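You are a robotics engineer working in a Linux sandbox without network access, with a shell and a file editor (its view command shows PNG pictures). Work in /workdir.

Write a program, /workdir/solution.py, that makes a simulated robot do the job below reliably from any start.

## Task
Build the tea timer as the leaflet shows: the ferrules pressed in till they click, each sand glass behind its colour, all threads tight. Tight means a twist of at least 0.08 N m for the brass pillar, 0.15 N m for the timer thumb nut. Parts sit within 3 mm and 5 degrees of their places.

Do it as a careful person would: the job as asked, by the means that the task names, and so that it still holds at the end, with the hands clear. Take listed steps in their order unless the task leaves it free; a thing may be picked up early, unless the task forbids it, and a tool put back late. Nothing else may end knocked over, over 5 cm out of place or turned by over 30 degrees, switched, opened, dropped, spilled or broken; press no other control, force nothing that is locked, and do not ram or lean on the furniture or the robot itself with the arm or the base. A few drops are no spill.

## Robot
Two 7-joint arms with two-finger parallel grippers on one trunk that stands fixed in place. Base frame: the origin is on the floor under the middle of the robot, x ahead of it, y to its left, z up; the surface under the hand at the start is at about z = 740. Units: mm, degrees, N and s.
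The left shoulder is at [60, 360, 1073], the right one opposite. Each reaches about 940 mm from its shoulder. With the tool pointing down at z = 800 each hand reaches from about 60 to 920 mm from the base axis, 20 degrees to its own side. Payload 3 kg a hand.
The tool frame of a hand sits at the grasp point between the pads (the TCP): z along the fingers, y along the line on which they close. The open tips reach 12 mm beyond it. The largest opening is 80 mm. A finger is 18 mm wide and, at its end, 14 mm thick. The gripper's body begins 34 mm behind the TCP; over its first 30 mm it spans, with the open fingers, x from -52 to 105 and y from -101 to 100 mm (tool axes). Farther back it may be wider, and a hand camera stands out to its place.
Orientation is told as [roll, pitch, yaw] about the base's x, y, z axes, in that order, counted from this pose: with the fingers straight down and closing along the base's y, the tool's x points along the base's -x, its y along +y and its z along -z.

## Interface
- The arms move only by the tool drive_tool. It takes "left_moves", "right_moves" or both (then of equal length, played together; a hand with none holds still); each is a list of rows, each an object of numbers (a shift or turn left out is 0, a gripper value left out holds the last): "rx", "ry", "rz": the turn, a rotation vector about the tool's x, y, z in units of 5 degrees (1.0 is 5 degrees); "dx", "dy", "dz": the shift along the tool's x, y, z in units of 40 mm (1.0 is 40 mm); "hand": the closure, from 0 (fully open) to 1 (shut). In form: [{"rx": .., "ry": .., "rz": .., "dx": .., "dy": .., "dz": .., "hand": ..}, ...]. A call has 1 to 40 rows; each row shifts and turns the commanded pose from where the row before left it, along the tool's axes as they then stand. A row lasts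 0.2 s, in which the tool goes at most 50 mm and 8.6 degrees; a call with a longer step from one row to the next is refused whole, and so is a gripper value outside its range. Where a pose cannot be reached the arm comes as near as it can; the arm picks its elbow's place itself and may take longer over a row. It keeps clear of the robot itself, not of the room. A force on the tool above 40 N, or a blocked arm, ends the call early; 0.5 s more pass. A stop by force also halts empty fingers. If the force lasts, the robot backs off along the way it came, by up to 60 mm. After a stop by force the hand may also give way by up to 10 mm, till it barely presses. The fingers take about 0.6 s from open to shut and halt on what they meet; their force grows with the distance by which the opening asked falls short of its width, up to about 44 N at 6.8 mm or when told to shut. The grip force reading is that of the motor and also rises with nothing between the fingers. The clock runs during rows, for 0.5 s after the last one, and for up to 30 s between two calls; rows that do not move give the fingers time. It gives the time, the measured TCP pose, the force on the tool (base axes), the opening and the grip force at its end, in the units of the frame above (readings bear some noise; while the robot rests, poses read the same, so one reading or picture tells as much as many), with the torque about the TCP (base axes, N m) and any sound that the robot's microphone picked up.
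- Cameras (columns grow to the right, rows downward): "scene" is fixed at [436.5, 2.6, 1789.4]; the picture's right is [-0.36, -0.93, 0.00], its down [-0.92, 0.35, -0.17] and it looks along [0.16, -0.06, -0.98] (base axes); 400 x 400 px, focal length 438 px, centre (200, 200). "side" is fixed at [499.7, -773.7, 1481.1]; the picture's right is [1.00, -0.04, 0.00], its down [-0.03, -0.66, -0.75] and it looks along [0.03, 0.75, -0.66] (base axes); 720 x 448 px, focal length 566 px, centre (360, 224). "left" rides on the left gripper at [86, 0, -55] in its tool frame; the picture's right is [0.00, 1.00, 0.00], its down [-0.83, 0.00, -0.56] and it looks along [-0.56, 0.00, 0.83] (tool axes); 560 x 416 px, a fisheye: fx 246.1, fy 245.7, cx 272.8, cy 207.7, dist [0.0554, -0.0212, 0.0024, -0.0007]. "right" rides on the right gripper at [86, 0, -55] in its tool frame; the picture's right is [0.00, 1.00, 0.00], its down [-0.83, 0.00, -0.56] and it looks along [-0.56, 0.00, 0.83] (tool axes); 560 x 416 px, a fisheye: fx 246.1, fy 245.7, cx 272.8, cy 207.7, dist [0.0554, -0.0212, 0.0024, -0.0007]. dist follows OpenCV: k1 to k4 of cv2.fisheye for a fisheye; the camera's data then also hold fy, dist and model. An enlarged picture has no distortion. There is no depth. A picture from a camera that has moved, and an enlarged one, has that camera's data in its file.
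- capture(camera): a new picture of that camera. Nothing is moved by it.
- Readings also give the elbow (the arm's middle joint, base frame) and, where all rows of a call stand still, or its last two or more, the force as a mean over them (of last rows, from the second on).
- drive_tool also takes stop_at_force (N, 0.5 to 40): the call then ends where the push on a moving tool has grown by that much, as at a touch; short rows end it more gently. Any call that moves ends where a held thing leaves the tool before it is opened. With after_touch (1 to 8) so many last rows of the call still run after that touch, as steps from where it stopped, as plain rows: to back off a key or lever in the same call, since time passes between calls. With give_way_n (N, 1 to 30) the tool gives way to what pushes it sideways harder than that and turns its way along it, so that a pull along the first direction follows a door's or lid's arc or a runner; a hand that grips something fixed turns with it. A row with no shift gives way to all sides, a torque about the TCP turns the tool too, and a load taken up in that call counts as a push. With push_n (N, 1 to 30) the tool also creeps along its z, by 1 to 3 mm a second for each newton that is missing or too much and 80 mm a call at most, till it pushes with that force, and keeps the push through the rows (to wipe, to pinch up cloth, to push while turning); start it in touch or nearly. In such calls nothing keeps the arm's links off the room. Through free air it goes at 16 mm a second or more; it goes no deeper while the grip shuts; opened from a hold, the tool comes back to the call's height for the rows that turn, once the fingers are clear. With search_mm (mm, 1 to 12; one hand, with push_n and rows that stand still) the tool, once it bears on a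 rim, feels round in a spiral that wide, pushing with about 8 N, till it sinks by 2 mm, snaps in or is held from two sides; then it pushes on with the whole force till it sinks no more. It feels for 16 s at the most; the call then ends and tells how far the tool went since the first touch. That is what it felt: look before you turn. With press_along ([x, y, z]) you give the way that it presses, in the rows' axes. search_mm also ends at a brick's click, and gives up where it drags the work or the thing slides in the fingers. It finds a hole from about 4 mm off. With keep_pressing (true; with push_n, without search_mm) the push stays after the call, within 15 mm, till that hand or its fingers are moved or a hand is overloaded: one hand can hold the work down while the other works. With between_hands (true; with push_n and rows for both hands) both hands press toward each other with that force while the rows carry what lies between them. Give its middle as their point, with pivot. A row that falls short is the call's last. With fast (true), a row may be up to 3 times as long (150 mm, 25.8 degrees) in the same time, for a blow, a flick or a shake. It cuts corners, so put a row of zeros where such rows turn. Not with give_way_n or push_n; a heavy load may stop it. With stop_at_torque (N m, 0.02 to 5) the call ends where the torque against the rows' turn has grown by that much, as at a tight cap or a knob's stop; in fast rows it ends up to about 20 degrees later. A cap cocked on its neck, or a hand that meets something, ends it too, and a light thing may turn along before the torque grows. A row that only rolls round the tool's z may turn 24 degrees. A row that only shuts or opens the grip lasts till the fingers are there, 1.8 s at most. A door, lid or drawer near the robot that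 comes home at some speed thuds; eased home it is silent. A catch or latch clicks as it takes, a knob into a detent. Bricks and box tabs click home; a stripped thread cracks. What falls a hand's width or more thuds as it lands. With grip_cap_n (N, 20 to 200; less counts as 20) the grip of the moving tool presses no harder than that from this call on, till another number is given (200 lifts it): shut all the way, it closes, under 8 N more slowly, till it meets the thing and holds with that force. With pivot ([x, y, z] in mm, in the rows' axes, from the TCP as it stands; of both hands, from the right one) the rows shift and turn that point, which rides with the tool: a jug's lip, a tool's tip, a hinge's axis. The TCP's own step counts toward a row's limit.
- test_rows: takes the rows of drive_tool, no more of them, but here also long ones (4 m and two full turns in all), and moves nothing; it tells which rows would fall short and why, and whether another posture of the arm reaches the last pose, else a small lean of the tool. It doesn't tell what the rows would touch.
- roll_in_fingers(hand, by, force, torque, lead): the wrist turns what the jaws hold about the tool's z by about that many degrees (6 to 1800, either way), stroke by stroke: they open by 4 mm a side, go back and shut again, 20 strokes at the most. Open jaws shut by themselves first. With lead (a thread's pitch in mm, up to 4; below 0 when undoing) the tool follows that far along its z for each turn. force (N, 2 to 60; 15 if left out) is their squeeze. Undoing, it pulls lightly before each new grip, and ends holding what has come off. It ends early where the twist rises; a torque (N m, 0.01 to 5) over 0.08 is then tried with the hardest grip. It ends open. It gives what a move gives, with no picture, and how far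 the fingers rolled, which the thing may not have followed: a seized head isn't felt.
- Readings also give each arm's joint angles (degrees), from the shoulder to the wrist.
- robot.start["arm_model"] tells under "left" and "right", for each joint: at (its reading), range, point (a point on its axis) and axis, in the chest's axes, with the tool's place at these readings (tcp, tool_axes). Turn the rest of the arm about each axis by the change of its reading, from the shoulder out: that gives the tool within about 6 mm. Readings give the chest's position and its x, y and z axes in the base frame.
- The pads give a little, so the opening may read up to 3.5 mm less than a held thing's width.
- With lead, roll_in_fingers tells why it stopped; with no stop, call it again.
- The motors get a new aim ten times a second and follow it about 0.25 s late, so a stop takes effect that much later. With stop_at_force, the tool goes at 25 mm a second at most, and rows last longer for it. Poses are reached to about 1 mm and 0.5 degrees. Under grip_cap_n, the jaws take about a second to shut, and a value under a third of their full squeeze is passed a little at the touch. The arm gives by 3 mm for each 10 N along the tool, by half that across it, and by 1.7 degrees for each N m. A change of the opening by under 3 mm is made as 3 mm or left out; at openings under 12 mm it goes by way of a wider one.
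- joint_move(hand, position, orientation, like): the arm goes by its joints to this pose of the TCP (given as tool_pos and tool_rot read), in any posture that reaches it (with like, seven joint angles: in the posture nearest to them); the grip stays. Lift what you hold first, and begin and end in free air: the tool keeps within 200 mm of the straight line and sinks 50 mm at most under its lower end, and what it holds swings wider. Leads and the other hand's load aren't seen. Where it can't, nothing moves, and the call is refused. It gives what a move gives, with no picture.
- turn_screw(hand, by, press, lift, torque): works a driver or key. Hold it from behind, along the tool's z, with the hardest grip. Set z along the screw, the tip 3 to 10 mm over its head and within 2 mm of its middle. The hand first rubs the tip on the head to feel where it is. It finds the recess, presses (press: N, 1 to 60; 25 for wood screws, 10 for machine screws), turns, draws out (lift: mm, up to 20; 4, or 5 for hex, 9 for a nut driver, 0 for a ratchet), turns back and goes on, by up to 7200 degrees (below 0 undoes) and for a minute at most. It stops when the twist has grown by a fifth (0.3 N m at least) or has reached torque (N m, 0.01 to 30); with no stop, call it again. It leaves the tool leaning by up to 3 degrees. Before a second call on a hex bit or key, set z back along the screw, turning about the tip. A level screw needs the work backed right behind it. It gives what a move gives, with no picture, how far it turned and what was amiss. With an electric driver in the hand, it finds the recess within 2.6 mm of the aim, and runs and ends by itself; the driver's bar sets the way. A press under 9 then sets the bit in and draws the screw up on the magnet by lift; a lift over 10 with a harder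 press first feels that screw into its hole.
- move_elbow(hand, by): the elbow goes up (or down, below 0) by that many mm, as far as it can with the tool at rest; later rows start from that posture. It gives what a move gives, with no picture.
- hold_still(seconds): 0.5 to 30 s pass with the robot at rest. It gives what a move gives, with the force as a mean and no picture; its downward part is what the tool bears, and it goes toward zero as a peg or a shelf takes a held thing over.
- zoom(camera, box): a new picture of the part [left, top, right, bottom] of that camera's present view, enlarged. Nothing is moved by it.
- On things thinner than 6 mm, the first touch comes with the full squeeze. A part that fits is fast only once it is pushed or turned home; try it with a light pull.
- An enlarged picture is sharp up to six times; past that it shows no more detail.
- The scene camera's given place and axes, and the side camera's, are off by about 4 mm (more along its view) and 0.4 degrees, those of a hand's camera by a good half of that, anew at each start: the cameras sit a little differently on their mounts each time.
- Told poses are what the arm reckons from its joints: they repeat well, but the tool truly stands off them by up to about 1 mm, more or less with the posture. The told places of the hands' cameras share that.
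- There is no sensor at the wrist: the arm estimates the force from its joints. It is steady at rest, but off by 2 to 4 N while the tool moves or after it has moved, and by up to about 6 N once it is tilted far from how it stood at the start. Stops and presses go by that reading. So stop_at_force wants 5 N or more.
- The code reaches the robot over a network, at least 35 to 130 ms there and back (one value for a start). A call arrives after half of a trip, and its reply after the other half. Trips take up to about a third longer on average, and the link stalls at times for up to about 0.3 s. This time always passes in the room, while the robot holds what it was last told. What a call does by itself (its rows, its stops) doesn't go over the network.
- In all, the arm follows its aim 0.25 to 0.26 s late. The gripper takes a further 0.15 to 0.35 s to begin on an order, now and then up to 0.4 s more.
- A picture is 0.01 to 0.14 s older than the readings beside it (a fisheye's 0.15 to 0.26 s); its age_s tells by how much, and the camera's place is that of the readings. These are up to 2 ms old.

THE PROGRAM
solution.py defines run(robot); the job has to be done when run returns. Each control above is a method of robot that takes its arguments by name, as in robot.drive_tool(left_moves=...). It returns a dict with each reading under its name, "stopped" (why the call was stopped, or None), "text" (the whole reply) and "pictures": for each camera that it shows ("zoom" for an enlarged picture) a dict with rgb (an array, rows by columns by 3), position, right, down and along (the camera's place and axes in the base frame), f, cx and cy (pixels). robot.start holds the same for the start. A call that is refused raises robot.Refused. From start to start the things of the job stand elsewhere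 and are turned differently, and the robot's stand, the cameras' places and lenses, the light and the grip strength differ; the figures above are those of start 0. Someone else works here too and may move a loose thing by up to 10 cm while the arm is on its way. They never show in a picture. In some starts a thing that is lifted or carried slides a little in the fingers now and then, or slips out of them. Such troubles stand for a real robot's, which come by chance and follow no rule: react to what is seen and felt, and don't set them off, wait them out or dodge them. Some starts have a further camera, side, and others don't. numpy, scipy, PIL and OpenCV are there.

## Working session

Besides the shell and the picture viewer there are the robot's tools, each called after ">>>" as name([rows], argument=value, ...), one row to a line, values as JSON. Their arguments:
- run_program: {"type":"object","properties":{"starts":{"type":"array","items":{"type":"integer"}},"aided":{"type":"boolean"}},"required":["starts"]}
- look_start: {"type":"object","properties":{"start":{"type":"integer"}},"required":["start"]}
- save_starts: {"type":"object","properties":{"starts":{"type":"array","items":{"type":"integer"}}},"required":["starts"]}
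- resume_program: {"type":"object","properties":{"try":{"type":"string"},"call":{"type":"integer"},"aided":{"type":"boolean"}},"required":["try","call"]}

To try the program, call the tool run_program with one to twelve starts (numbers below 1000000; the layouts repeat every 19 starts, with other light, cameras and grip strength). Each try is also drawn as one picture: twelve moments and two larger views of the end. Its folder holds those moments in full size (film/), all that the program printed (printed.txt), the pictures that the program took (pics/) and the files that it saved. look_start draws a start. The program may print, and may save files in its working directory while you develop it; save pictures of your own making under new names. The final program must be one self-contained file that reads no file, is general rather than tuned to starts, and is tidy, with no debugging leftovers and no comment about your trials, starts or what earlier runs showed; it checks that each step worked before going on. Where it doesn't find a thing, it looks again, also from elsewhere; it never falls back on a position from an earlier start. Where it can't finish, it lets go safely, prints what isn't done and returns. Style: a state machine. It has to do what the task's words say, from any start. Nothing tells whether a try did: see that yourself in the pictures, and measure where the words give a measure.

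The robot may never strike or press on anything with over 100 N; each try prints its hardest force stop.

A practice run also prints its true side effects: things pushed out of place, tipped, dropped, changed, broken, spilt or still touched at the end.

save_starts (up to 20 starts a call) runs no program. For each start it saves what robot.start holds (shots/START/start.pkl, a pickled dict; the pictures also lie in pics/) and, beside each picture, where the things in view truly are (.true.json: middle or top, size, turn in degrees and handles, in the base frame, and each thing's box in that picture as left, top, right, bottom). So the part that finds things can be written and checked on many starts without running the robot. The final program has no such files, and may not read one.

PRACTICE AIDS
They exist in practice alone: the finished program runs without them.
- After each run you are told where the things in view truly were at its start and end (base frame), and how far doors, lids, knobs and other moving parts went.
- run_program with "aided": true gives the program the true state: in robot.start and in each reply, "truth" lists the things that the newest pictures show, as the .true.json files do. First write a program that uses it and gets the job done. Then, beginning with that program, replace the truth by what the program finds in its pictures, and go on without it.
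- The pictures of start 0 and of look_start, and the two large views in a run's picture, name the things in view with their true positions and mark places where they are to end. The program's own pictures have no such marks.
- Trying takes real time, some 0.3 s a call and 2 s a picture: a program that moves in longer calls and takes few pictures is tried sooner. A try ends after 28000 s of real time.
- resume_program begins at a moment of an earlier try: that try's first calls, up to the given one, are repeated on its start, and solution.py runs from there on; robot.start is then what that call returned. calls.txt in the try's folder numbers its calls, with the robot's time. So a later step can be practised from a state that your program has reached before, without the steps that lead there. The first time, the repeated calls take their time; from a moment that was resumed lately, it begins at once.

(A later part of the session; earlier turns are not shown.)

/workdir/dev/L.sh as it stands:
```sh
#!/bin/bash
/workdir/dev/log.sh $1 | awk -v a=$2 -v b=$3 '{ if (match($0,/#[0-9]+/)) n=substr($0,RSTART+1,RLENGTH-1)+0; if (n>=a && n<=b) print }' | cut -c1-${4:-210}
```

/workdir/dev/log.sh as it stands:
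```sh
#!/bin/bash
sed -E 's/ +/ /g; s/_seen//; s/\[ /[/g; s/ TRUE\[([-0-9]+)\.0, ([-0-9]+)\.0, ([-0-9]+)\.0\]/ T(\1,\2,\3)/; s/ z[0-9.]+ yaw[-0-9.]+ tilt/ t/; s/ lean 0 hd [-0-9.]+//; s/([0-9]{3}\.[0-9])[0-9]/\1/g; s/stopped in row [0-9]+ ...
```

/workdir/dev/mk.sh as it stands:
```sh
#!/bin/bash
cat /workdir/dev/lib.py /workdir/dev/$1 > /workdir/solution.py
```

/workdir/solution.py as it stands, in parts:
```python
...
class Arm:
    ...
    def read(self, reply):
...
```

>>> run_program(starts=[144,147,148,149,150,151,152,153])

```text
start 144: the program ran to its end; ended at 1257 s after 533 calls; force stops 2, the hardest at 43 N; side effects: none; picture: runs/043_start144/film.png
truly, at the start (base frame, mm): timer base middle [454.0, -89.0, 756.0], turned 10.0 degrees; green sand glass middle [691.0, 309.0, 791.0], turned -129.0 degrees; yellow sand glass middle [656.0, 266.0, 791.0], turned -129.0 degrees; red sand glass middle [725.0, 352.0, 791.0], turned -129.0 degrees; walnut bar middle [608.0, -146.0, 747.0], turned 97.0 degrees; brass pillar middle [706.0, -172.0, 804.0], turned -86.0 degrees; timer thumb nut middle [729.0, -11.0, 748.0], turned -33.0 degrees; brass pillar middle [712.0, -251.0, 804.0], turned -86.0 degrees; timer thumb nut middle [559.0, -279.0, 748.0], turned -155.0 degrees; brass ferrule middle [529.0, 74.0, 749.0], turned -178.0 degrees; brass ferrule middle [490.0, 204.0, 749.0], turned -91.0 degrees; brass ferrule middle [581.0, 244.0, 749.0], turned -6.0 degrees; pillar board middle [709.0, -212.0, 750.0], turned -86.0 degrees; glass holder middle [691.0, 309.0, 752.0], turned -129.0 degrees; leaflet middle [898.0, -61.0, 873.0], turned -83.0 degrees
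truly, at the end (base frame, mm): timer base middle [455.0, -91.0, 756.0], turned 9.0 degrees; green sand glass middle [418.0, -91.0, 804.0], turned -140.0 degrees; yellow sand glass middle [454.0, -86.0, 804.0], turned 84.0 degrees; red sand glass middle [491.0, -80.0, 804.0], turned 76.0 degrees; walnut bar middle [454.0, -86.0, 852.0], turned 9.0 degrees; brass pillar middle [378.0, -98.0, 816.0], turned -71.0 degrees; timer thumb nut middle [531.0, -73.0, 867.0], turned -21.0 degrees; brass pillar middle [531.0, -73.0, 816.0], turned -66.0 degrees; timer thumb nut middle [377.0, -98.0, 867.0], turned -132.0 degrees; brass ferrule middle [418.0, -91.0, 764.0], turned 152.0 degrees; brass ferrule middle [454.0, -85.0, 764.0], turned -122.0 degrees; brass ferrule middle [491.0, -79.0, 764.0], turned 144.0 degrees; caddy middle [450.0, -830.0, 775.0], turned 0.0 degrees; glass holder middle [691.0, 309.0, 752.0], turned -129.0 degrees
#530 the tea timer is built
#533 END t=1257 undone 0 surveys 1 mem 226MB

start 147: the program ran to its end; ended at 1506 s after 659 calls; force stops 1, the hardest at 40 N; side effects: none; picture: runs/043_start147/film.png
truly, at the start (base frame, mm): timer base middle [694.0, -39.0, 756.0], turned 51.0 degrees; green sand glass middle [728.0, 203.0, 791.0], turned -73.0 degrees; yellow sand glass middle [744.0, 150.0, 791.0], turned -73.0 degrees; red sand glass middle [712.0, 255.0, 791.0], turned -73.0 degrees; walnut bar middle [501.0, -39.0, 747.0], turned 109.0 degrees; brass pillar middle [605.0, -241.0, 804.0], turned -65.0 degrees; timer thumb nut middle [722.0, -363.0, 748.0], turned -92.0 degrees; brass pillar middle [639.0, -314.0, 804.0], turned -65.0 degrees; timer thumb nut middle [774.0, -193.0, 748.0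], turned 138.0 degrees; brass ferrule middle [558.0, 105.0, 749.0], turned -108.0 degrees; brass ferrule middle [503.0, 118.0, 749.0], turned -79.0 degrees; brass ferrule middle [586.0, 191.0, 749.0], turned -44.0 degrees; pillar board middle [622.0, -278.0, 750.0], turned -65.0 degrees; glass holder middle [728.0, 203.0, 752.0], turned -73.0 degrees
truly, at the end (base frame, mm): timer base middle [695.0, -38.0, 756.0], turned 51.0 degrees; green sand glass middle [667.0, -63.0, 804.0], turned 28.0 degrees; yellow sand glass middle [690.0, -34.0, 804.0], turned -171.0 degrees; red sand glass middle [713.0, -5.0, 804.0], turned -177.0 degrees; walnut bar middle [690.0, -35.0, 852.0], turned 51.0 degrees; brass pillar middle [641.0, -95.0, 816.0], turned -70.0 degrees; timer thumb nut middle [739.0, 26.0, 867.0], turned -30.0 degrees; brass pillar middle [739.0, 26.0, 816.0], turned -39.0 degrees; timer thumb nut middle [641.0, -95.0, 867.0], turned -175.0 degrees; brass ferrule middle [667.0, -63.0, 764.0], turned -47.0 degrees; brass ferrule middle [690.0, -34.0, 764.0], turned -66.0 degrees; brass ferrule middle [713.0, -5.0, 764.0], turned -163.0 degrees; pillar board middle [622.0, -278.0, 750.0], turned -65.0 degrees
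#452 grasp: the part slipped out of the right hand
#498 grasp: the nut is not in the fingers
#656 the tea timer is built
#659 END t=1506 undone 0 surveys 3 mem 233MB

start 148: the program ran to its end; ended at 1312 s after 558 calls; force stops 0; side effects: none; picture: runs/043_start148/film.png
truly, at the start (base frame, mm): timer base middle [503.0, -6.0, 756.0], turned 3.0 degrees; green sand glass middle [718.0, 250.0, 791.0], turned -70.0 degrees; yellow sand glass middle [736.0, 198.0, 791.0], turned -70.0 degrees; red sand glass middle [699.0, 301.0, 791.0], turned -70.0 degrees; walnut bar middle [619.0, -300.0, 747.0], turned -92.0 degrees; brass pillar middle [715.0, -241.0, 804.0], turned -66.0 degrees; timer thumb nut middle [506.0, -168.0, 748.0], turned 86.0 degrees; brass pillar middle [748.0, -314.0, 804.0], turned -66.0 degrees; timer thumb nut middle [539.0, -87.0, 748.0], turned 37.0 degrees; brass ferrule middle [551.0, 133.0, 749.0], turned 118.0 degrees; brass ferrule middle [640.0, 101.0, 749.0], turned -85.0 degrees; brass ferrule middle [475.0, 273.0, 749.0], turned -94.0 degrees; pillar board middle [731.0, -277.0, 750.0], turned -66.0 degrees; glass holder middle [718.0, 250.0, 752.0], turned -70.0 degrees; leaflet middle [926.0, 37.0, 873.0], turned -84.0 degrees
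truly, at the end (base frame, mm): timer base middle [503.0, -7.0, 756.0], turned 3.0 degrees; green sand glass middle [466.0, -3.0, 804.0], turned -17.0 degrees; yellow sand glass middle [502.0, -2.0, 804.0], turned -21.0 degrees; red sand glass middle [540.0, 0.0, 804.0], turned 133.0 degrees; walnut bar middle [502.0, -1.0, 852.0], turned -177.0 degrees; brass pillar middle [425.0, -5.0, 816.0], turned -69.0 degrees; timer thumb nut middle [425.0, -5.0, 867.0], turned 95.0 degrees; brass pillar middle [581.0, 3.0, 816.0], turned -43.0 degrees; timer thumb nut middle [581.0, 3.0, 867.0], turned -13.0 degrees; brass ferrule middle [466.0, -3.0, 764.0], turned 89.0 degrees; brass ferrule middle [503.0, -1.0, 764.0], turned -132.0 degrees; brass ferrule middle [540.0, 1.0, 764.0], turned 97.0 degrees; caddy middle [450.0, -880.0, 775.0], turned 0.0 degrees
#191 align: the part slipped out of the right hand
#555 the tea timer is built
#558 END t=1312 undone 0 surveys 2 mem 245MB

start 149: the program ran to its end; ended at 1256 s after 533 calls; force stops 0; side effects: none; picture: runs/043_start149/film.png
truly, at the start (base frame, mm): timer base middle [570.0, -87.0, 756.0], turned -168.0 degrees; green sand glass middle [685.0, 168.0, 791.0], turned -85.0 degrees; yellow sand glass middle [690.0, 113.0, 791.0], turned -85.0 degrees; red sand glass middle [680.0, 223.0, 791.0], turned -85.0 degrees; walnut bar middle [776.0, -389.0, 747.0], turned -86.0 degrees; brass pillar middle [672.0, -267.0, 804.0], turned -97.0 degrees; timer thumb nut middle [494.0, 24.0, 748.0], turned 91.0 degrees; brass pillar middle [662.0, -346.0, 804.0], turned -97.0 degrees; timer thumb nut middle [374.0, -120.0, 748.0], turned -162.0 degrees; brass ferrule middle [624.0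, 29.0, 749.0], turned -113.0 degrees; brass ferrule middle [565.0, 122.0, 749.0], turned 44.0 degrees; brass ferrule middle [396.0, 181.0, 749.0], turned 157.0 degrees; glass holder middle [685.0, 168.0, 752.0], turned -85.0 degrees; pillar board middle [667.0, -306.0, 750.0], turned -97.0 degrees; leaflet middle [916.0, 69.0, 873.0], turned -78.0 degrees
truly, at the end (base frame, mm): timer base middle [570.0, -89.0, 756.0], turned -169.0 degrees; green sand glass middle [607.0, -87.0, 804.0], turned 171.0 degrees; yellow sand glass middle [571.0, -94.0, 804.0], turned -33.0 degrees; red sand glass middle [535.0, -101.0, 804.0], turned -55.0 degrees; walnut bar middle [572.0, -94.0, 852.0], turned -169.0 degrees; brass pillar middle [647.0, -79.0, 816.0], turned -86.0 degrees; timer thumb nut middle [647.0, -79.0, 867.0], turned 85.0 degrees; brass pillar middle [494.0, -110.0, 816.0], turned -30.0 degrees; timer thumb nut middle [494.0, -110.0, 867.0], turned 162.0 degrees; brass ferrule middle [534.0, -102.0, 764.0], turned 178.0 degrees; brass ferrule middle [571.0, -94.0, 764.0], turned 60.0 degrees; brass ferrule middle [607.0, -87.0, 764.0], turned 62.0 degrees; pillar board middle [666.0, -306.0, 750.0], turned -97.0 degrees; caddy middle [450.0, -880.0, 775.0], turned 0.0 degrees
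#530 the tea timer is built
#533 END t=1256 undone 0 surveys 1 mem 229MB

start 150: the program ran to its end; ended at 1541 s after 637 calls; force stops 2, the hardest at 41 N; side effects: none; picture: runs/043_start150/film.png
truly, at the start (base frame, mm): timer base middle [770.0, -50.0, 756.0], turned -172.0 degrees; green sand glass middle [819.0, 131.0, 791.0], turned -114.0 degrees; yellow sand glass middle [796.0, 81.0, 791.0], turned -114.0 degrees; red sand glass middle [842.0, 181.0, 791.0], turned -114.0 degrees; walnut bar middle [552.0, -196.0, 747.0], turned 16.0 degrees; brass pillar middle [826.0, -222.0, 804.0], turned -114.0 degrees; timer thumb nut middle [701.0, 80.0, 748.0], turned 162.0 degrees; brass pillar middle [794.0, -295.0, 804.0], turned -114.0 degrees; timer thumb nut middle [548.0, -61.0, 748.0], turned 10.0 degrees; brass ferrule middle [564.0, 105.0, 749.0], turned -88.0 degrees; brass ferrule middle [662.0, 186.0, 749.0], turned -97.0 degrees; brass ferrule middle [585.0, 275.0, 749.0], turned -117.0 degrees; pillar board middle [810.0, -258.0, 750.0], turned -114.0 degrees; glass holder middle [819.0, 131.0, 752.0], turned -114.0 degrees
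truly, at the end (base frame, mm): timer base middle [686.0, -75.0, 756.0], turned -174.0 degrees; green sand glass middle [723.0, -77.0, 804.0], turned -159.0 degrees; yellow sand glass middle [687.0, -81.0, 804.0], turned -69.0 degrees; red sand glass middle [649.0, -84.0, 804.0], turned -104.0 degrees; walnut bar middle [687.0, -81.0, 852.0], turned 6.0 degrees; brass pillar middle [609.0, -89.0, 816.0], turned -63.0 degrees; timer thumb nut middle [764.0, -73.0, 867.0], turned 83.0 degrees; brass pillar middle [764.0, -73.0, 816.0], turned -98.0 degrees; timer thumb nut middle [609.0, -89.0, 867.0], turned 123.0 degrees; brass ferrule middle [723.0, -77.0, 764.0], turned 58.0 degrees; brass ferrule middle [649.0, -85.0, 764.0], turned -80.0 degrees; brass ferrule middle [686.0, -81.0, 764.0], turned -115.0 degrees
#478 examine: no nut lies where one was thought to be
#634 the tea timer is built
#637 END t=1541 undone 0 surveys 3 mem 244MB

start 151: the program ran to its end; ended at 1527 s after 653 calls; force stops 1, the hardest at 40 N; side effects: none; picture: runs/043_start151/film.png
truly, at the start (base frame, mm): timer base middle [706.0, -190.0, 756.0], turned 24.0 degrees; green sand glass middle [731.0, 56.0, 791.0], turned -98.0 degrees; yellow sand glass middle [723.0, 1.0, 791.0], turned -98.0 degrees; red sand glass middle [738.0, 110.0, 791.0], turned -98.0 degrees; walnut bar middle [517.0, -366.0, 747.0], turned -98.0 degrees; brass pillar middle [795.0, -327.0, 804.0], turned -86.0 degrees; timer thumb nut middle [512.0, -100.0, 748.0], turned 172.0 degrees; brass pillar middle [801.0, -407.0, 804.0], turned -86.0 degrees; timer thumb nut middle [620.0, -41.0, 748.0], turned 141.0 degrees; brass ferrule middle [609.0, 38.0, 749.0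], turned 124.0 degrees; brass ferrule middle [519.0, -6.0, 749.0], turned -64.0 degrees; brass ferrule middle [497.0, 135.0, 749.0], turned 116.0 degrees; glass holder middle [731.0, 56.0, 752.0], turned -98.0 degrees; pillar board middle [798.0, -367.0, 750.0], turned -86.0 degrees
truly, at the end (base frame, mm): timer base middle [707.0, -191.0, 756.0], turned 23.0 degrees; green sand glass middle [671.0, -200.0, 804.0], turned -129.0 degrees; yellow sand glass middle [705.0, -186.0, 804.0], turned -113.0 degrees; red sand glass middle [739.0, -170.0, 804.0], turned -90.0 degrees; walnut bar middle [704.0, -186.0, 852.0], turned -157.0 degrees; brass pillar middle [633.0, -216.0, 816.0], turned -101.0 degrees; timer thumb nut middle [633.0, -216.0, 867.0], turned 155.0 degrees; brass pillar middle [776.0, -154.0, 816.0], turned -66.0 degrees; timer thumb nut middle [776.0, -154.0, 867.0], turned 138.0 degrees; brass ferrule middle [739.0, -171.0, 764.0], turned 153.0 degrees; brass ferrule middle [705.0, -185.0, 764.0], turned -71.0 degrees; brass ferrule middle [671.0, -200.0, 764.0], turned 95.0 degrees
#243 grasp: the ferrule is not in the fingers
#650 the tea timer is built
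#653 END t=1526 undone 0 surveys 2 mem 247MB

start 152: the program ran to its end; ended at 1220 s after 518 calls; force stops 1, the hardest at 40 N; side effects: none; picture: runs/043_start152/film.png
truly, at the start (base frame, mm): timer base middle [484.0, -165.0, 756.0], turned 138.0 degrees; green sand glass middle [711.0, 87.0, 791.0], turned -78.0 degrees; yellow sand glass middle [722.0, 33.0, 791.0], turned -78.0 degrees; red sand glass middle [699.0, 141.0, 791.0], turned -78.0 degrees; walnut bar middle [721.0, -163.0, 747.0], turned 33.0 degrees; brass pillar middle [755.0, -304.0, 804.0], turned -67.0 degrees; timer thumb nut middle [679.0, -58.0, 748.0], turned -147.0 degrees; brass pillar middle [786.0, -377.0, 804.0], turned -67.0 degrees; timer thumb nut middle [555.0, -41.0, 748.0], turned -106.0 degrees; brass ferrule middle [609.0, 48.0, 749.0], turned -77.0 degrees; brass ferrule middle [484.0, 86.0, 749.0], turned 75.0 degrees; brass ferrule middle [479.0, 179.0, 749.0], turned -159.0 degrees; glass holder middle [711.0, 87.0, 752.0], turned -78.0 degrees; pillar board middle [770.0, -341.0, 750.0], turned -67.0 degrees
truly, at the end (base frame, mm): timer base middle [481.0, -167.0, 756.0], turned 136.0 degrees; green sand glass middle [504.0, -196.0, 804.0], turned -76.0 degrees; yellow sand glass middle [477.0, -171.0, 804.0], turned -82.0 degrees; red sand glass middle [451.0, -146.0, 804.0], turned -91.0 degrees; walnut bar middle [478.0, -172.0, 852.0], turned -44.0 degrees; brass pillar middle [421.0, -117.0, 816.0], turned -40.0 degrees; timer thumb nut middle [421.0, -117.0, 867.0], turned -42.0 degrees; brass pillar middle [534.0, -225.0, 816.0], turned -15.0 degrees; timer thumb nut middle [534.0, -225.0, 867.0], turned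 -126.0 degrees; brass ferrule middle [450.0, -146.0, 764.0], turned -135.0 degrees; brass ferrule middle [504.0, -197.0, 764.0], turned 172.0 degrees; brass ferrule middle [477.0, -171.0, 764.0], turned 172.0 degrees
#515 the tea timer is built
#518 END t=1220 undone 0 surveys 1 mem 230MB

start 153: the program ran to its end; ended at 1304 s after 539 calls; force stops 1, the hardest at 42 N; side effects: none; picture: runs/043_start153/film.png
truly, at the start (base frame, mm): timer base middle [505.0, -101.0, 756.0], turned 0.0 degrees; green sand glass middle [734.0, 99.0, 791.0], turned -100.0 degrees; yellow sand glass middle [725.0, 45.0, 791.0], turned -100.0 degrees; red sand glass middle [743.0, 153.0, 791.0], turned -100.0 degrees; walnut bar middle [749.0, -89.0, 747.0], turned -178.0 degrees; brass pillar middle [763.0, -234.0, 804.0], turned -88.0 degrees; timer thumb nut middle [638.0, -164.0, 748.0], turned 90.0 degrees; brass pillar middle [766.0, -314.0, 804.0], turned -88.0 degrees; timer thumb nut middle [513.0, -310.0, 748.0], turned 158.0 degrees; brass ferrule middle [672.0, -24.0, 749.0], turned -133.0 degrees; brass ferrule middle [542.0, 140.0, 749.0], turned -169.0 degrees; brass ferrule middle [653.0, 276.0, 749.0], turned -87.0 degrees; pillar board middle [764.0, -274.0, 750.0], turned -88.0 degrees; glass holder middle [734.0, 99.0, 752.0], turned -100.0 degrees; leaflet middle [964.0, -90.0, 873.0], turned -91.0 degrees
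truly, at the end (base frame, mm): timer base middle [503.0, -101.0, 756.0], turned 0.0 degrees; green sand glass middle [467.0, -94.0, 804.0], turned -17.0 degrees; yellow sand glass middle [504.0, -95.0, 804.0], turned -46.0 degrees; red sand glass middle [540.0, -95.0, 804.0], turned 110.0 degrees; walnut bar middle [503.0, -95.0, 852.0], turned -180.0 degrees; brass pillar middle [425.0, -95.0, 816.0], turned -73.0 degrees; timer thumb nut middle [581.0, -95.0, 867.0], turned 1.0 degrees; brass pillar middle [581.0, -95.0, 816.0], turned -63.0 degrees; timer thumb nut middle [425.0, -95.0, 867.0], turned 179.0 degrees; brass ferrule middle [503.0, -95.0, 764.0], turned 176.0 degrees; brass ferrule middle [466.0, -95.0, 764.0], turned 150.0 degrees; brass ferrule middle [540.0, -95.0, 764.0], turned 97.0 degrees
#536 the tea timer is built
#539 END t=1304 undone 0 surveys 1 mem 230MB
```

```bash
cd /workdir; for r in runs/043_*; do echo -n "$(basename $r): "; dev/log.sh $(basename $r) | grep -oE "TIGHT|TWIST|held -?[0-9.]+Nm|heard: (crack)[a-z ]*|(pillar|nut) fitted" | sed 's/TIGHT/T/; s/TWIST/W/; s/held //; s/Nm//; s/heard: //; s/ fitted/;/; s/pillar/P/; s/nut/N/' | tr '\n' ' '; echo; done; dev/L.sh 043_start147 485 545 170 | head -20; dev/L.sh 043_start151 232 345 150 | grep -v drive| head -24
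```

```text
043_start144: W 0.01 P; T 0.08 W 0.02 P; T 0.23 N; T W 0.04 N; 
043_start147: T 0.15 P; T W 0.07 P; 0.03 T W -0.06 N; T W -0.06 N; 
043_start148: T W 0.03 P; T 0.18 P; T 0.17 0.23 N; -0.01 0.01 T 0.26 N; 
043_start149: T W -0.08 P; 0.00 0.21 P; T 0.20 N; T 0.25 N; 
043_start150: T 0.17 P; T W -0.07 P; T W 0.11 N; T 0.18 W -0.09 N; 
043_start151: T W -0.10 P; T W -0.07 P; 0.00 T 0.30 N; 0.11 0.07 0.02 0.17 0.15 0.03 0.09 0.23 N; 
043_start152: T W -0.02 P; T 0.19 P; T 0.21 N; T W 0.02 N; 
043_start153: T 0.19 P; 0.01 0.01 T 0.16 P; T 0.16 0.15 0.10 0.17 0.21 N; 0.03 0.01 T W 0.07 N; 
 #491 examine_views: nut mid[776.8 -192.3 748.5 ] z740.0 sc0.80 way 0.199
 #491 940s choose: nut -78.0 right cost 2 angles [0. 0. 10.] open 35
 #495 standing: nut mid[776.2 -192.5 748.4] z740.0 sc0.77
>> grasp: the nut is not in the fingers
 #525 1001s survey: base(695,-37) nut(721,-360) board(622,-277) holde(729,203) nut(778,-140,748,l0?) leafl(950,0) cpu7
 #525 1001s calibrate: CHOOSE
 #525 1001s choose: EXAMINE
 #537 examine_views: nut mid[777.5 -138.9 748.5 ] z740.0 sc0.78 way 0.220
 #537 1024s choose: nut -78.0 right cost 3 angles [0. 0. 5.] open 35
 #541 standing: nut mid[777.2 -139.4 748.4] z739.9 sc0.73
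 #235 base: [707.3 -191.0] 23.44 sc0.96
 #235 sunk: ferrule mid[704.7 -185.5 764.8] z755.9 sc0.96
>> ferrule fitted
 #235 540s inspect: CHOOSE right
 #235 540s choose: ferrule 37 right cost 29 angles [0. 0. 35.] open 40
 #240 standing: ferrule mid[609.1 37.39 749.4] z740.5 sc0.77
>> grasp: the ferrule is not in the fingers
 #270 592s survey: base(707,-191) green(730,56) red g(738,106) yello(722,-2) nut(511,-98) nut(620,-40) board(796,-365) holde(730,53) bar(517,-368) fer
 #270 592s calibrate: CHOOSE
 #270 592s choose: EXAMINE
 #282 examine_views: nut mid[658.3 99.08 756.3] z764.8 lean 176 hd -0.1 sc0.42 way -0.044
 #282 617s choose: RESCUE
 #291 652s lift: right cost 8 at [656.4 100.1 764.6] [0. 50. 150.] gap 25.8
 #299 673s set_down: [420. 0. 740.] [0.1 -24. 160. ]
 #299 673s choose: EXAMINE
 #312 examine_views: ferrule mid[413.6 -13.32 753.3 ] z753.3 lean 90 hd -19.0 sc0.89 way 0.069
 #312 693s choose: RESCUE
 #319 722s lift: right cost 5 at [417.5 -14.67 757.5 ] [0. 50. -19.02] gap 26.0
 #325 746s set_down: [420. 0. 740.] [0.1 -24. 185.2]
 #325 746s choose: EXAMINE
 #338 examine_views: ferrule mid[421.6 -0.55 749. ] z740.0 sc0.86 way 0.252
 #338 767s choose: ferrule 37 right cost 29 angles [0. 0. 65.] open 40
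 #342 standing: ferrule mid[421.5 -0.55 749.2] z740.3 sc0.77
```

```bash
cd /workdir/src && cat mk.sh && ./mk.sh final; wc -l ../solution.py; awk 'length>120' ../solution.py | head; python3 -m pyflakes ../solution.py 2>&1 | head; python3 -c "import ast;ast.parse(open('/workdir/solution.py').read())"; grep -n "open(\|pickle\|truth\|debug\|imwrite" ../solution.py
```

```text
#!/bin/bash
cd /workdir/src
if [ "$1" = final ]; then cat [a-f]_*.py > ../solution.py; else cat [a-f]_*.py z_debug.py $1 > ../solution.py; fi
python -c "import ast;ast.parse(open('/workdir/solution.py').read())"; wc -l ../solution.py
1805 ../solution.py
1805 ../solution.py
python3.13: No module named pyflakes
```

```bash
cd /workdir/src && cat a_head.py d_arm.py
```

```text
"""Builds the tea timer: pillars, ferrules, sand glasses, bar and thumb nuts.

All lengths are in mm, angles in degrees, and places in the robot's base frame.
"""
import enum
import itertools
import math
from dataclasses import dataclass

import cv2
import numpy as np
from scipy.ndimage import gaussian_filter1d
from scipy.optimize import least_squares
from scipy.spatial.transform import Rotation

UP = np.array([0.0, 0.0, 1.0])
TOOL_DOWN = np.diag([-1.0, 1.0, -1.0])
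TABLE = 740.0
WORK_AREA = np.array([[260.0, -560.0], [940.0, 560.0]])


def unit(v):
    return v / np.linalg.norm(v, axis=-1, keepdims=True)


def at_height(p, z):
    return np.array([p[0], p[1], z], float)


def apart(a, b):
    """Level distance between two points."""
    return math.hypot(a[0] - b[0], a[1] - b[1])


def wrap(angle, period=360.0):
    return (angle + period / 2) % period - period / 2


def turn(vector):
    """Rotation matrix of a rotation vector in degrees."""
    return Rotation.from_rotvec(vector, degrees=True).as_matrix()


def turn_vector(matrix):
    return Rotation.from_matrix(matrix).as_rotvec(degrees=True)


def about_z(angle):
    return turn(np.multiply.outer(angle, UP))


def heading(v):
    return math.degrees(math.atan2(v[1], v[0]))


def grid(*axes):
    return np.stack(np.meshgrid(*axes, indexing="ij"), -1).reshape(-1, len(axes))


# ---------------------------------------------------------------- the arms

CLEAR_HEIGHT = 915.0  # at this height of the TCP, the upright hand passes over everything
MID_WRIST = -45.0     # the middle of the last joint's range
STROKE = 260          # a turn about that middle which keeps the joint off its limits, where the elbow would swing


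class Trouble(Exception):
    """A step did not go as planned."""


def tool_axes(angles):
    return Rotation.from_euler("xyz", angles, degrees=True).as_matrix() @ TOOL_DOWN


def tool_angles(axes, yaw):
    """Roll, pitch and yaw of the tool, with the yaw counted on from the given one."""
    angles = Rotation.from_matrix(axes @ TOOL_DOWN).as_euler("xyz", degrees=True)
    angles[2] = yaw + wrap(angles[2] - yaw)
    return angles


def rows_between(start, end, step, swing):
    """Rows from one pose (place and angles) to another, of at most `step` mm and `swing` degrees."""
    count = max(1, math.ceil(np.linalg.norm(end[0] - start[0]) / step),
                math.ceil(np.abs(end[1] - start[1]).sum() / swing))
    path = zip(np.linspace(start[0], end[0], count + 1), tool_axes(np.linspace(start[1], end[1], count + 1)))
    values = [np.r_[(p1 - p0) @ r0 / 40, turn_vector(r0.T @ r1) / 5] for (p0, r0), (p1, r1) in itertools.pairwise(path)]
    return [dict(zip(("dx", "dy", "dz", "rx", "ry", "rz"), row.tolist())) for row in values]


def closure(opening):
    return 1 - min(opening, 80) / 80


class Arm:
    """One arm with its gripper and camera. Each move is reckoned from the measured pose."""

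    def __init__(self, robot, side):
        self.robot, self.side = robot, side
        self.sign = 1 if side == "left" else -1
        start = robot.start
        self.shoulder = (np.array(start["chest position"])
                         + np.array(start["arm_model"][side]["point"][1]) @ np.array(start["chest axes"]))
        self.posture = list(start[side + "_joint angles"])
        self.mount, self.calibrated, self.white = np.zeros(6), False, None
        self.clicks, self.shut = 0, False
        self.setbacks = []  # the places and yaws that have not got the present step done
        self.read(start)
        self.aim, self.aim_angles = self.place, self.angles
        self.lens = Camera(start["pictures"][side])
        self.lens.eye = (self.lens.eye - self.place) @ self.axes
        self.lens.axes = self.lens.axes @ self.axes

    def read(self, reply):
        self.place = np.array(reply[self.side + "_tool_pos"], float)
        self.axes = tool_axes(reply[self.side + "_tool_rot"])
        wrist = reply[self.side + "_joint angles"][6]
        self.angles = tool_angles(self.axes, heading(self.place - self.shoulder) + self.sign * wrist)
        self.gap, self.twist = reply[self.side + "_finger_gap"], reply[self.side + "_ft_torque"][2]
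        self.clicks += sum(line.startswith("heard") and ("snap" in line or "click" in line)
                           for line in reply["text"].splitlines())
        return reply

    @property
    def holds(self):
        return self.shut and self.gap > 3

    def drive(self, rows, **options):
        """Plays rows; returns why they were stopped, or None."""
        for first in range(0, len(rows), 40):
            reply = self.robot.drive_tool(**{self.side + "_moves": rows[first:first + 40]}, **options)
            stopped = self.read(reply)["stopped"]
            if stopped and "left the tool" in stopped:
                raise Trouble(f"the part slipped out of the {self.side} hand")
            if stopped:
                return stopped
        return None

    def move(self, place, angles=None, step=35.0, opening=None, **options):
        """Goes in a straight line; returns why it was stopped, or None."""
        self.aim = np.array(place, float)
        self.aim_angles = self.aim_angles if angles is None else np.array(angles, float)
        rows = rows_between((self.place, self.angles), (self.aim, self.aim_angles), step, 8)
        if opening is not None:
            rows[0]["hand"], self.shut = closure(opening), False
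        return self.drive(rows, **options)

    def arrives(self, place, angles=None, **options):
        """A move through free air; returns whether the arm could go all the way."""
        for _ in range(2):
            stopped = self.move(place, angles, **options)
            if stopped:
                raise Trouble(f"the {self.side} arm was stopped: {stopped}")
            if np.linalg.norm(self.place - place) < 5:
                return True
        return False

    def go(self, place, angles=None, **options):
        """A move that has to arrive. High up, an arm that has wound itself to its limits goes by its joints."""
        if not self.arrives(place, angles, **options):
            if min(self.place[2], place[2]) < CLEAR_HEIGHT - 5:
                raise Trouble(f"the {self.side} arm did not arrive")
            self.read(self.robot.joint_move(hand=self.side, position=self.aim.tolist(),
                                            orientation=wrap(self.aim_angles).tolist(), like=self.posture))
            self.aim_angles = self.angles

    def rise(self, height, step=35.0):
        """Goes straight up to a height, if it is lower; above everything, as far as the arm can."""
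        if self.place[2] < height - 3 and not self.arrives(at_height(self.place, height), self.angles, step=step):
            if self.place[2] < CLEAR_HEIGHT - 5:
                raise Trouble(f"the {self.side} arm cannot rise")

    def travel(self, place, angles, opening=None):
        """Goes up to the height of `place` first, then across."""
        self.rise(place[2])
        self.go(place, angles, opening=opening)

    def lower(self, place, angles=None):
        """A move near other things, which ends at a touch."""
        if self.move(place, angles, step=5, stop_at_force=9):
            self.go(place, angles, step=3, stop_at_force=7)

    def feel_down(self, height, force=6.0, step=1.5):
        """Sinks slowly to a height; returns whether something stopped it."""
        return bool(self.move(at_height(self.aim, height), step=step, stop_at_force=force))

    def land(self, height):
        """Sinks till the hand is stopped at about this height, or twice at the same greater one."""
        before = math.inf
        while height + 1.5 < self.place[2] < before - 1:
            before = self.place[2]
            self.feel_down(height - 3)

    def reaches(self, *poses):
        """Whether the arm can go through these poses (place and angles) from where it is."""
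        path = itertools.pairwise([(self.place, self.angles), *poses])
        rows = [row for start, end in path for row in rows_between(start, end, 200, 45)]
        return "every row is in reach" in self.robot.test_rows(**{self.side + "_moves": rows})["text"]

    def fingers(self, opening, squeeze=200.0):
        self.shut = opening == 0
        self.drive([{"hand": closure(opening)}, {}], grip_cap_n=squeeze)

    def roll(self, way, torque, width):
        """Screws a part in (1) or out (-1) by a stroke; returns whether a rising twist ended it."""
        if self.shut:
            self.fingers(width + 12)
        self.go(self.place, [0, 0, heading(self.place - self.shoulder) + self.sign * MID_WRIST + way * STROKE / 2])
        reply = self.robot.roll_in_fingers(hand=self.side, by=way * STROKE, force=20, torque=torque, lead=way)
        self.read(reply)
        self.shut, self.aim, self.aim_angles = self.gap < width + 4, self.place, self.angles
        if self.shut:
            raise Trouble(f"the {self.side} hand's stroke was broken off")
        return bool(reply["stopped"])

    def withstands(self, torque):
        """Turns a part on by a few degrees with the hardest grip; returns whether it takes this twist, and some more.

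        The reading wavers with the wrist's angle, so it is compared with the one after the fingers have opened.
        """
        opening = self.gap
        for _ in range(5):
            self.fingers(0)
            stopped = self.drive([{"rz": 0.2}] * 4 + [{}, {}], stop_at_torque=torque + 0.2)
            wound = self.twist
            self.fingers(opening)
            if wound - self.twist > torque + 0.03 or "torque grew" in (stopped or ""):
                return True
            if wound - self.twist < 0.03:
                break
        return False

    def look(self, points=None, margin=0.0):
        """The hand camera's whole picture, or an enlarged one of these points."""
        self.drive([{}])
        if points is None:
            picture = self.robot.capture(camera=self.side)["pictures"][self.side]
        else:
            local = (points - self.place) @ self.axes
            pixels = self.lens.project(local)
            extra = (margin * self.lens.f[0] / np.linalg.norm(local - self.lens.eye, axis=1))[:, None]
            low, high = (pixels - extra).min(0), (pixels + extra).max(0)
            half = np.clip((high - low).max() / 2, 46, self.lens.size.min() / 2 - 1)
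            middle = np.clip((low + high) / 2, half + 0.5, self.lens.size - half - 0.5)
            box = np.r_[middle - half, middle + half].tolist()
            picture = self.robot.zoom(camera=self.side, box=box)["pictures"]["zoom"]
        view = View(picture, self.white, (self.place, self.axes, self.gap)).remount(self.mount)
        self.white = view.white
        return view

    def look_round(self, points, margin, tour, stand_off=0.0):
        """Looks at the points from each height and wrist angle of the tour."""
        middle, views = points.mean(0), []
        for height, wrist in tour:
            yaw = heading(middle - self.shoulder) + self.sign * wrist
            out = (middle - stand_off * about_z(yaw)[:, 0] - self.shoulder) * [1, 1, 0]
            spot = self.shoulder + unit(out) * np.clip(np.linalg.norm(out), 350, 750)
            angles = [0, 0, heading(out) + self.sign * np.clip(self.sign * (yaw - heading(out)), -185, 100)]
            self.travel(at_height(spot, max(height, CLEAR_HEIGHT)), angles, opening=80)
            if height < CLEAR_HEIGHT:
                self.lower(at_height(spot, height))
            views.append(self.look(points, margin))
        return views

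    def park(self):
        self.rise(CLEAR_HEIGHT + 30)
        self.go([420, 520 * self.sign, 1030], [0, 0, 0])
```

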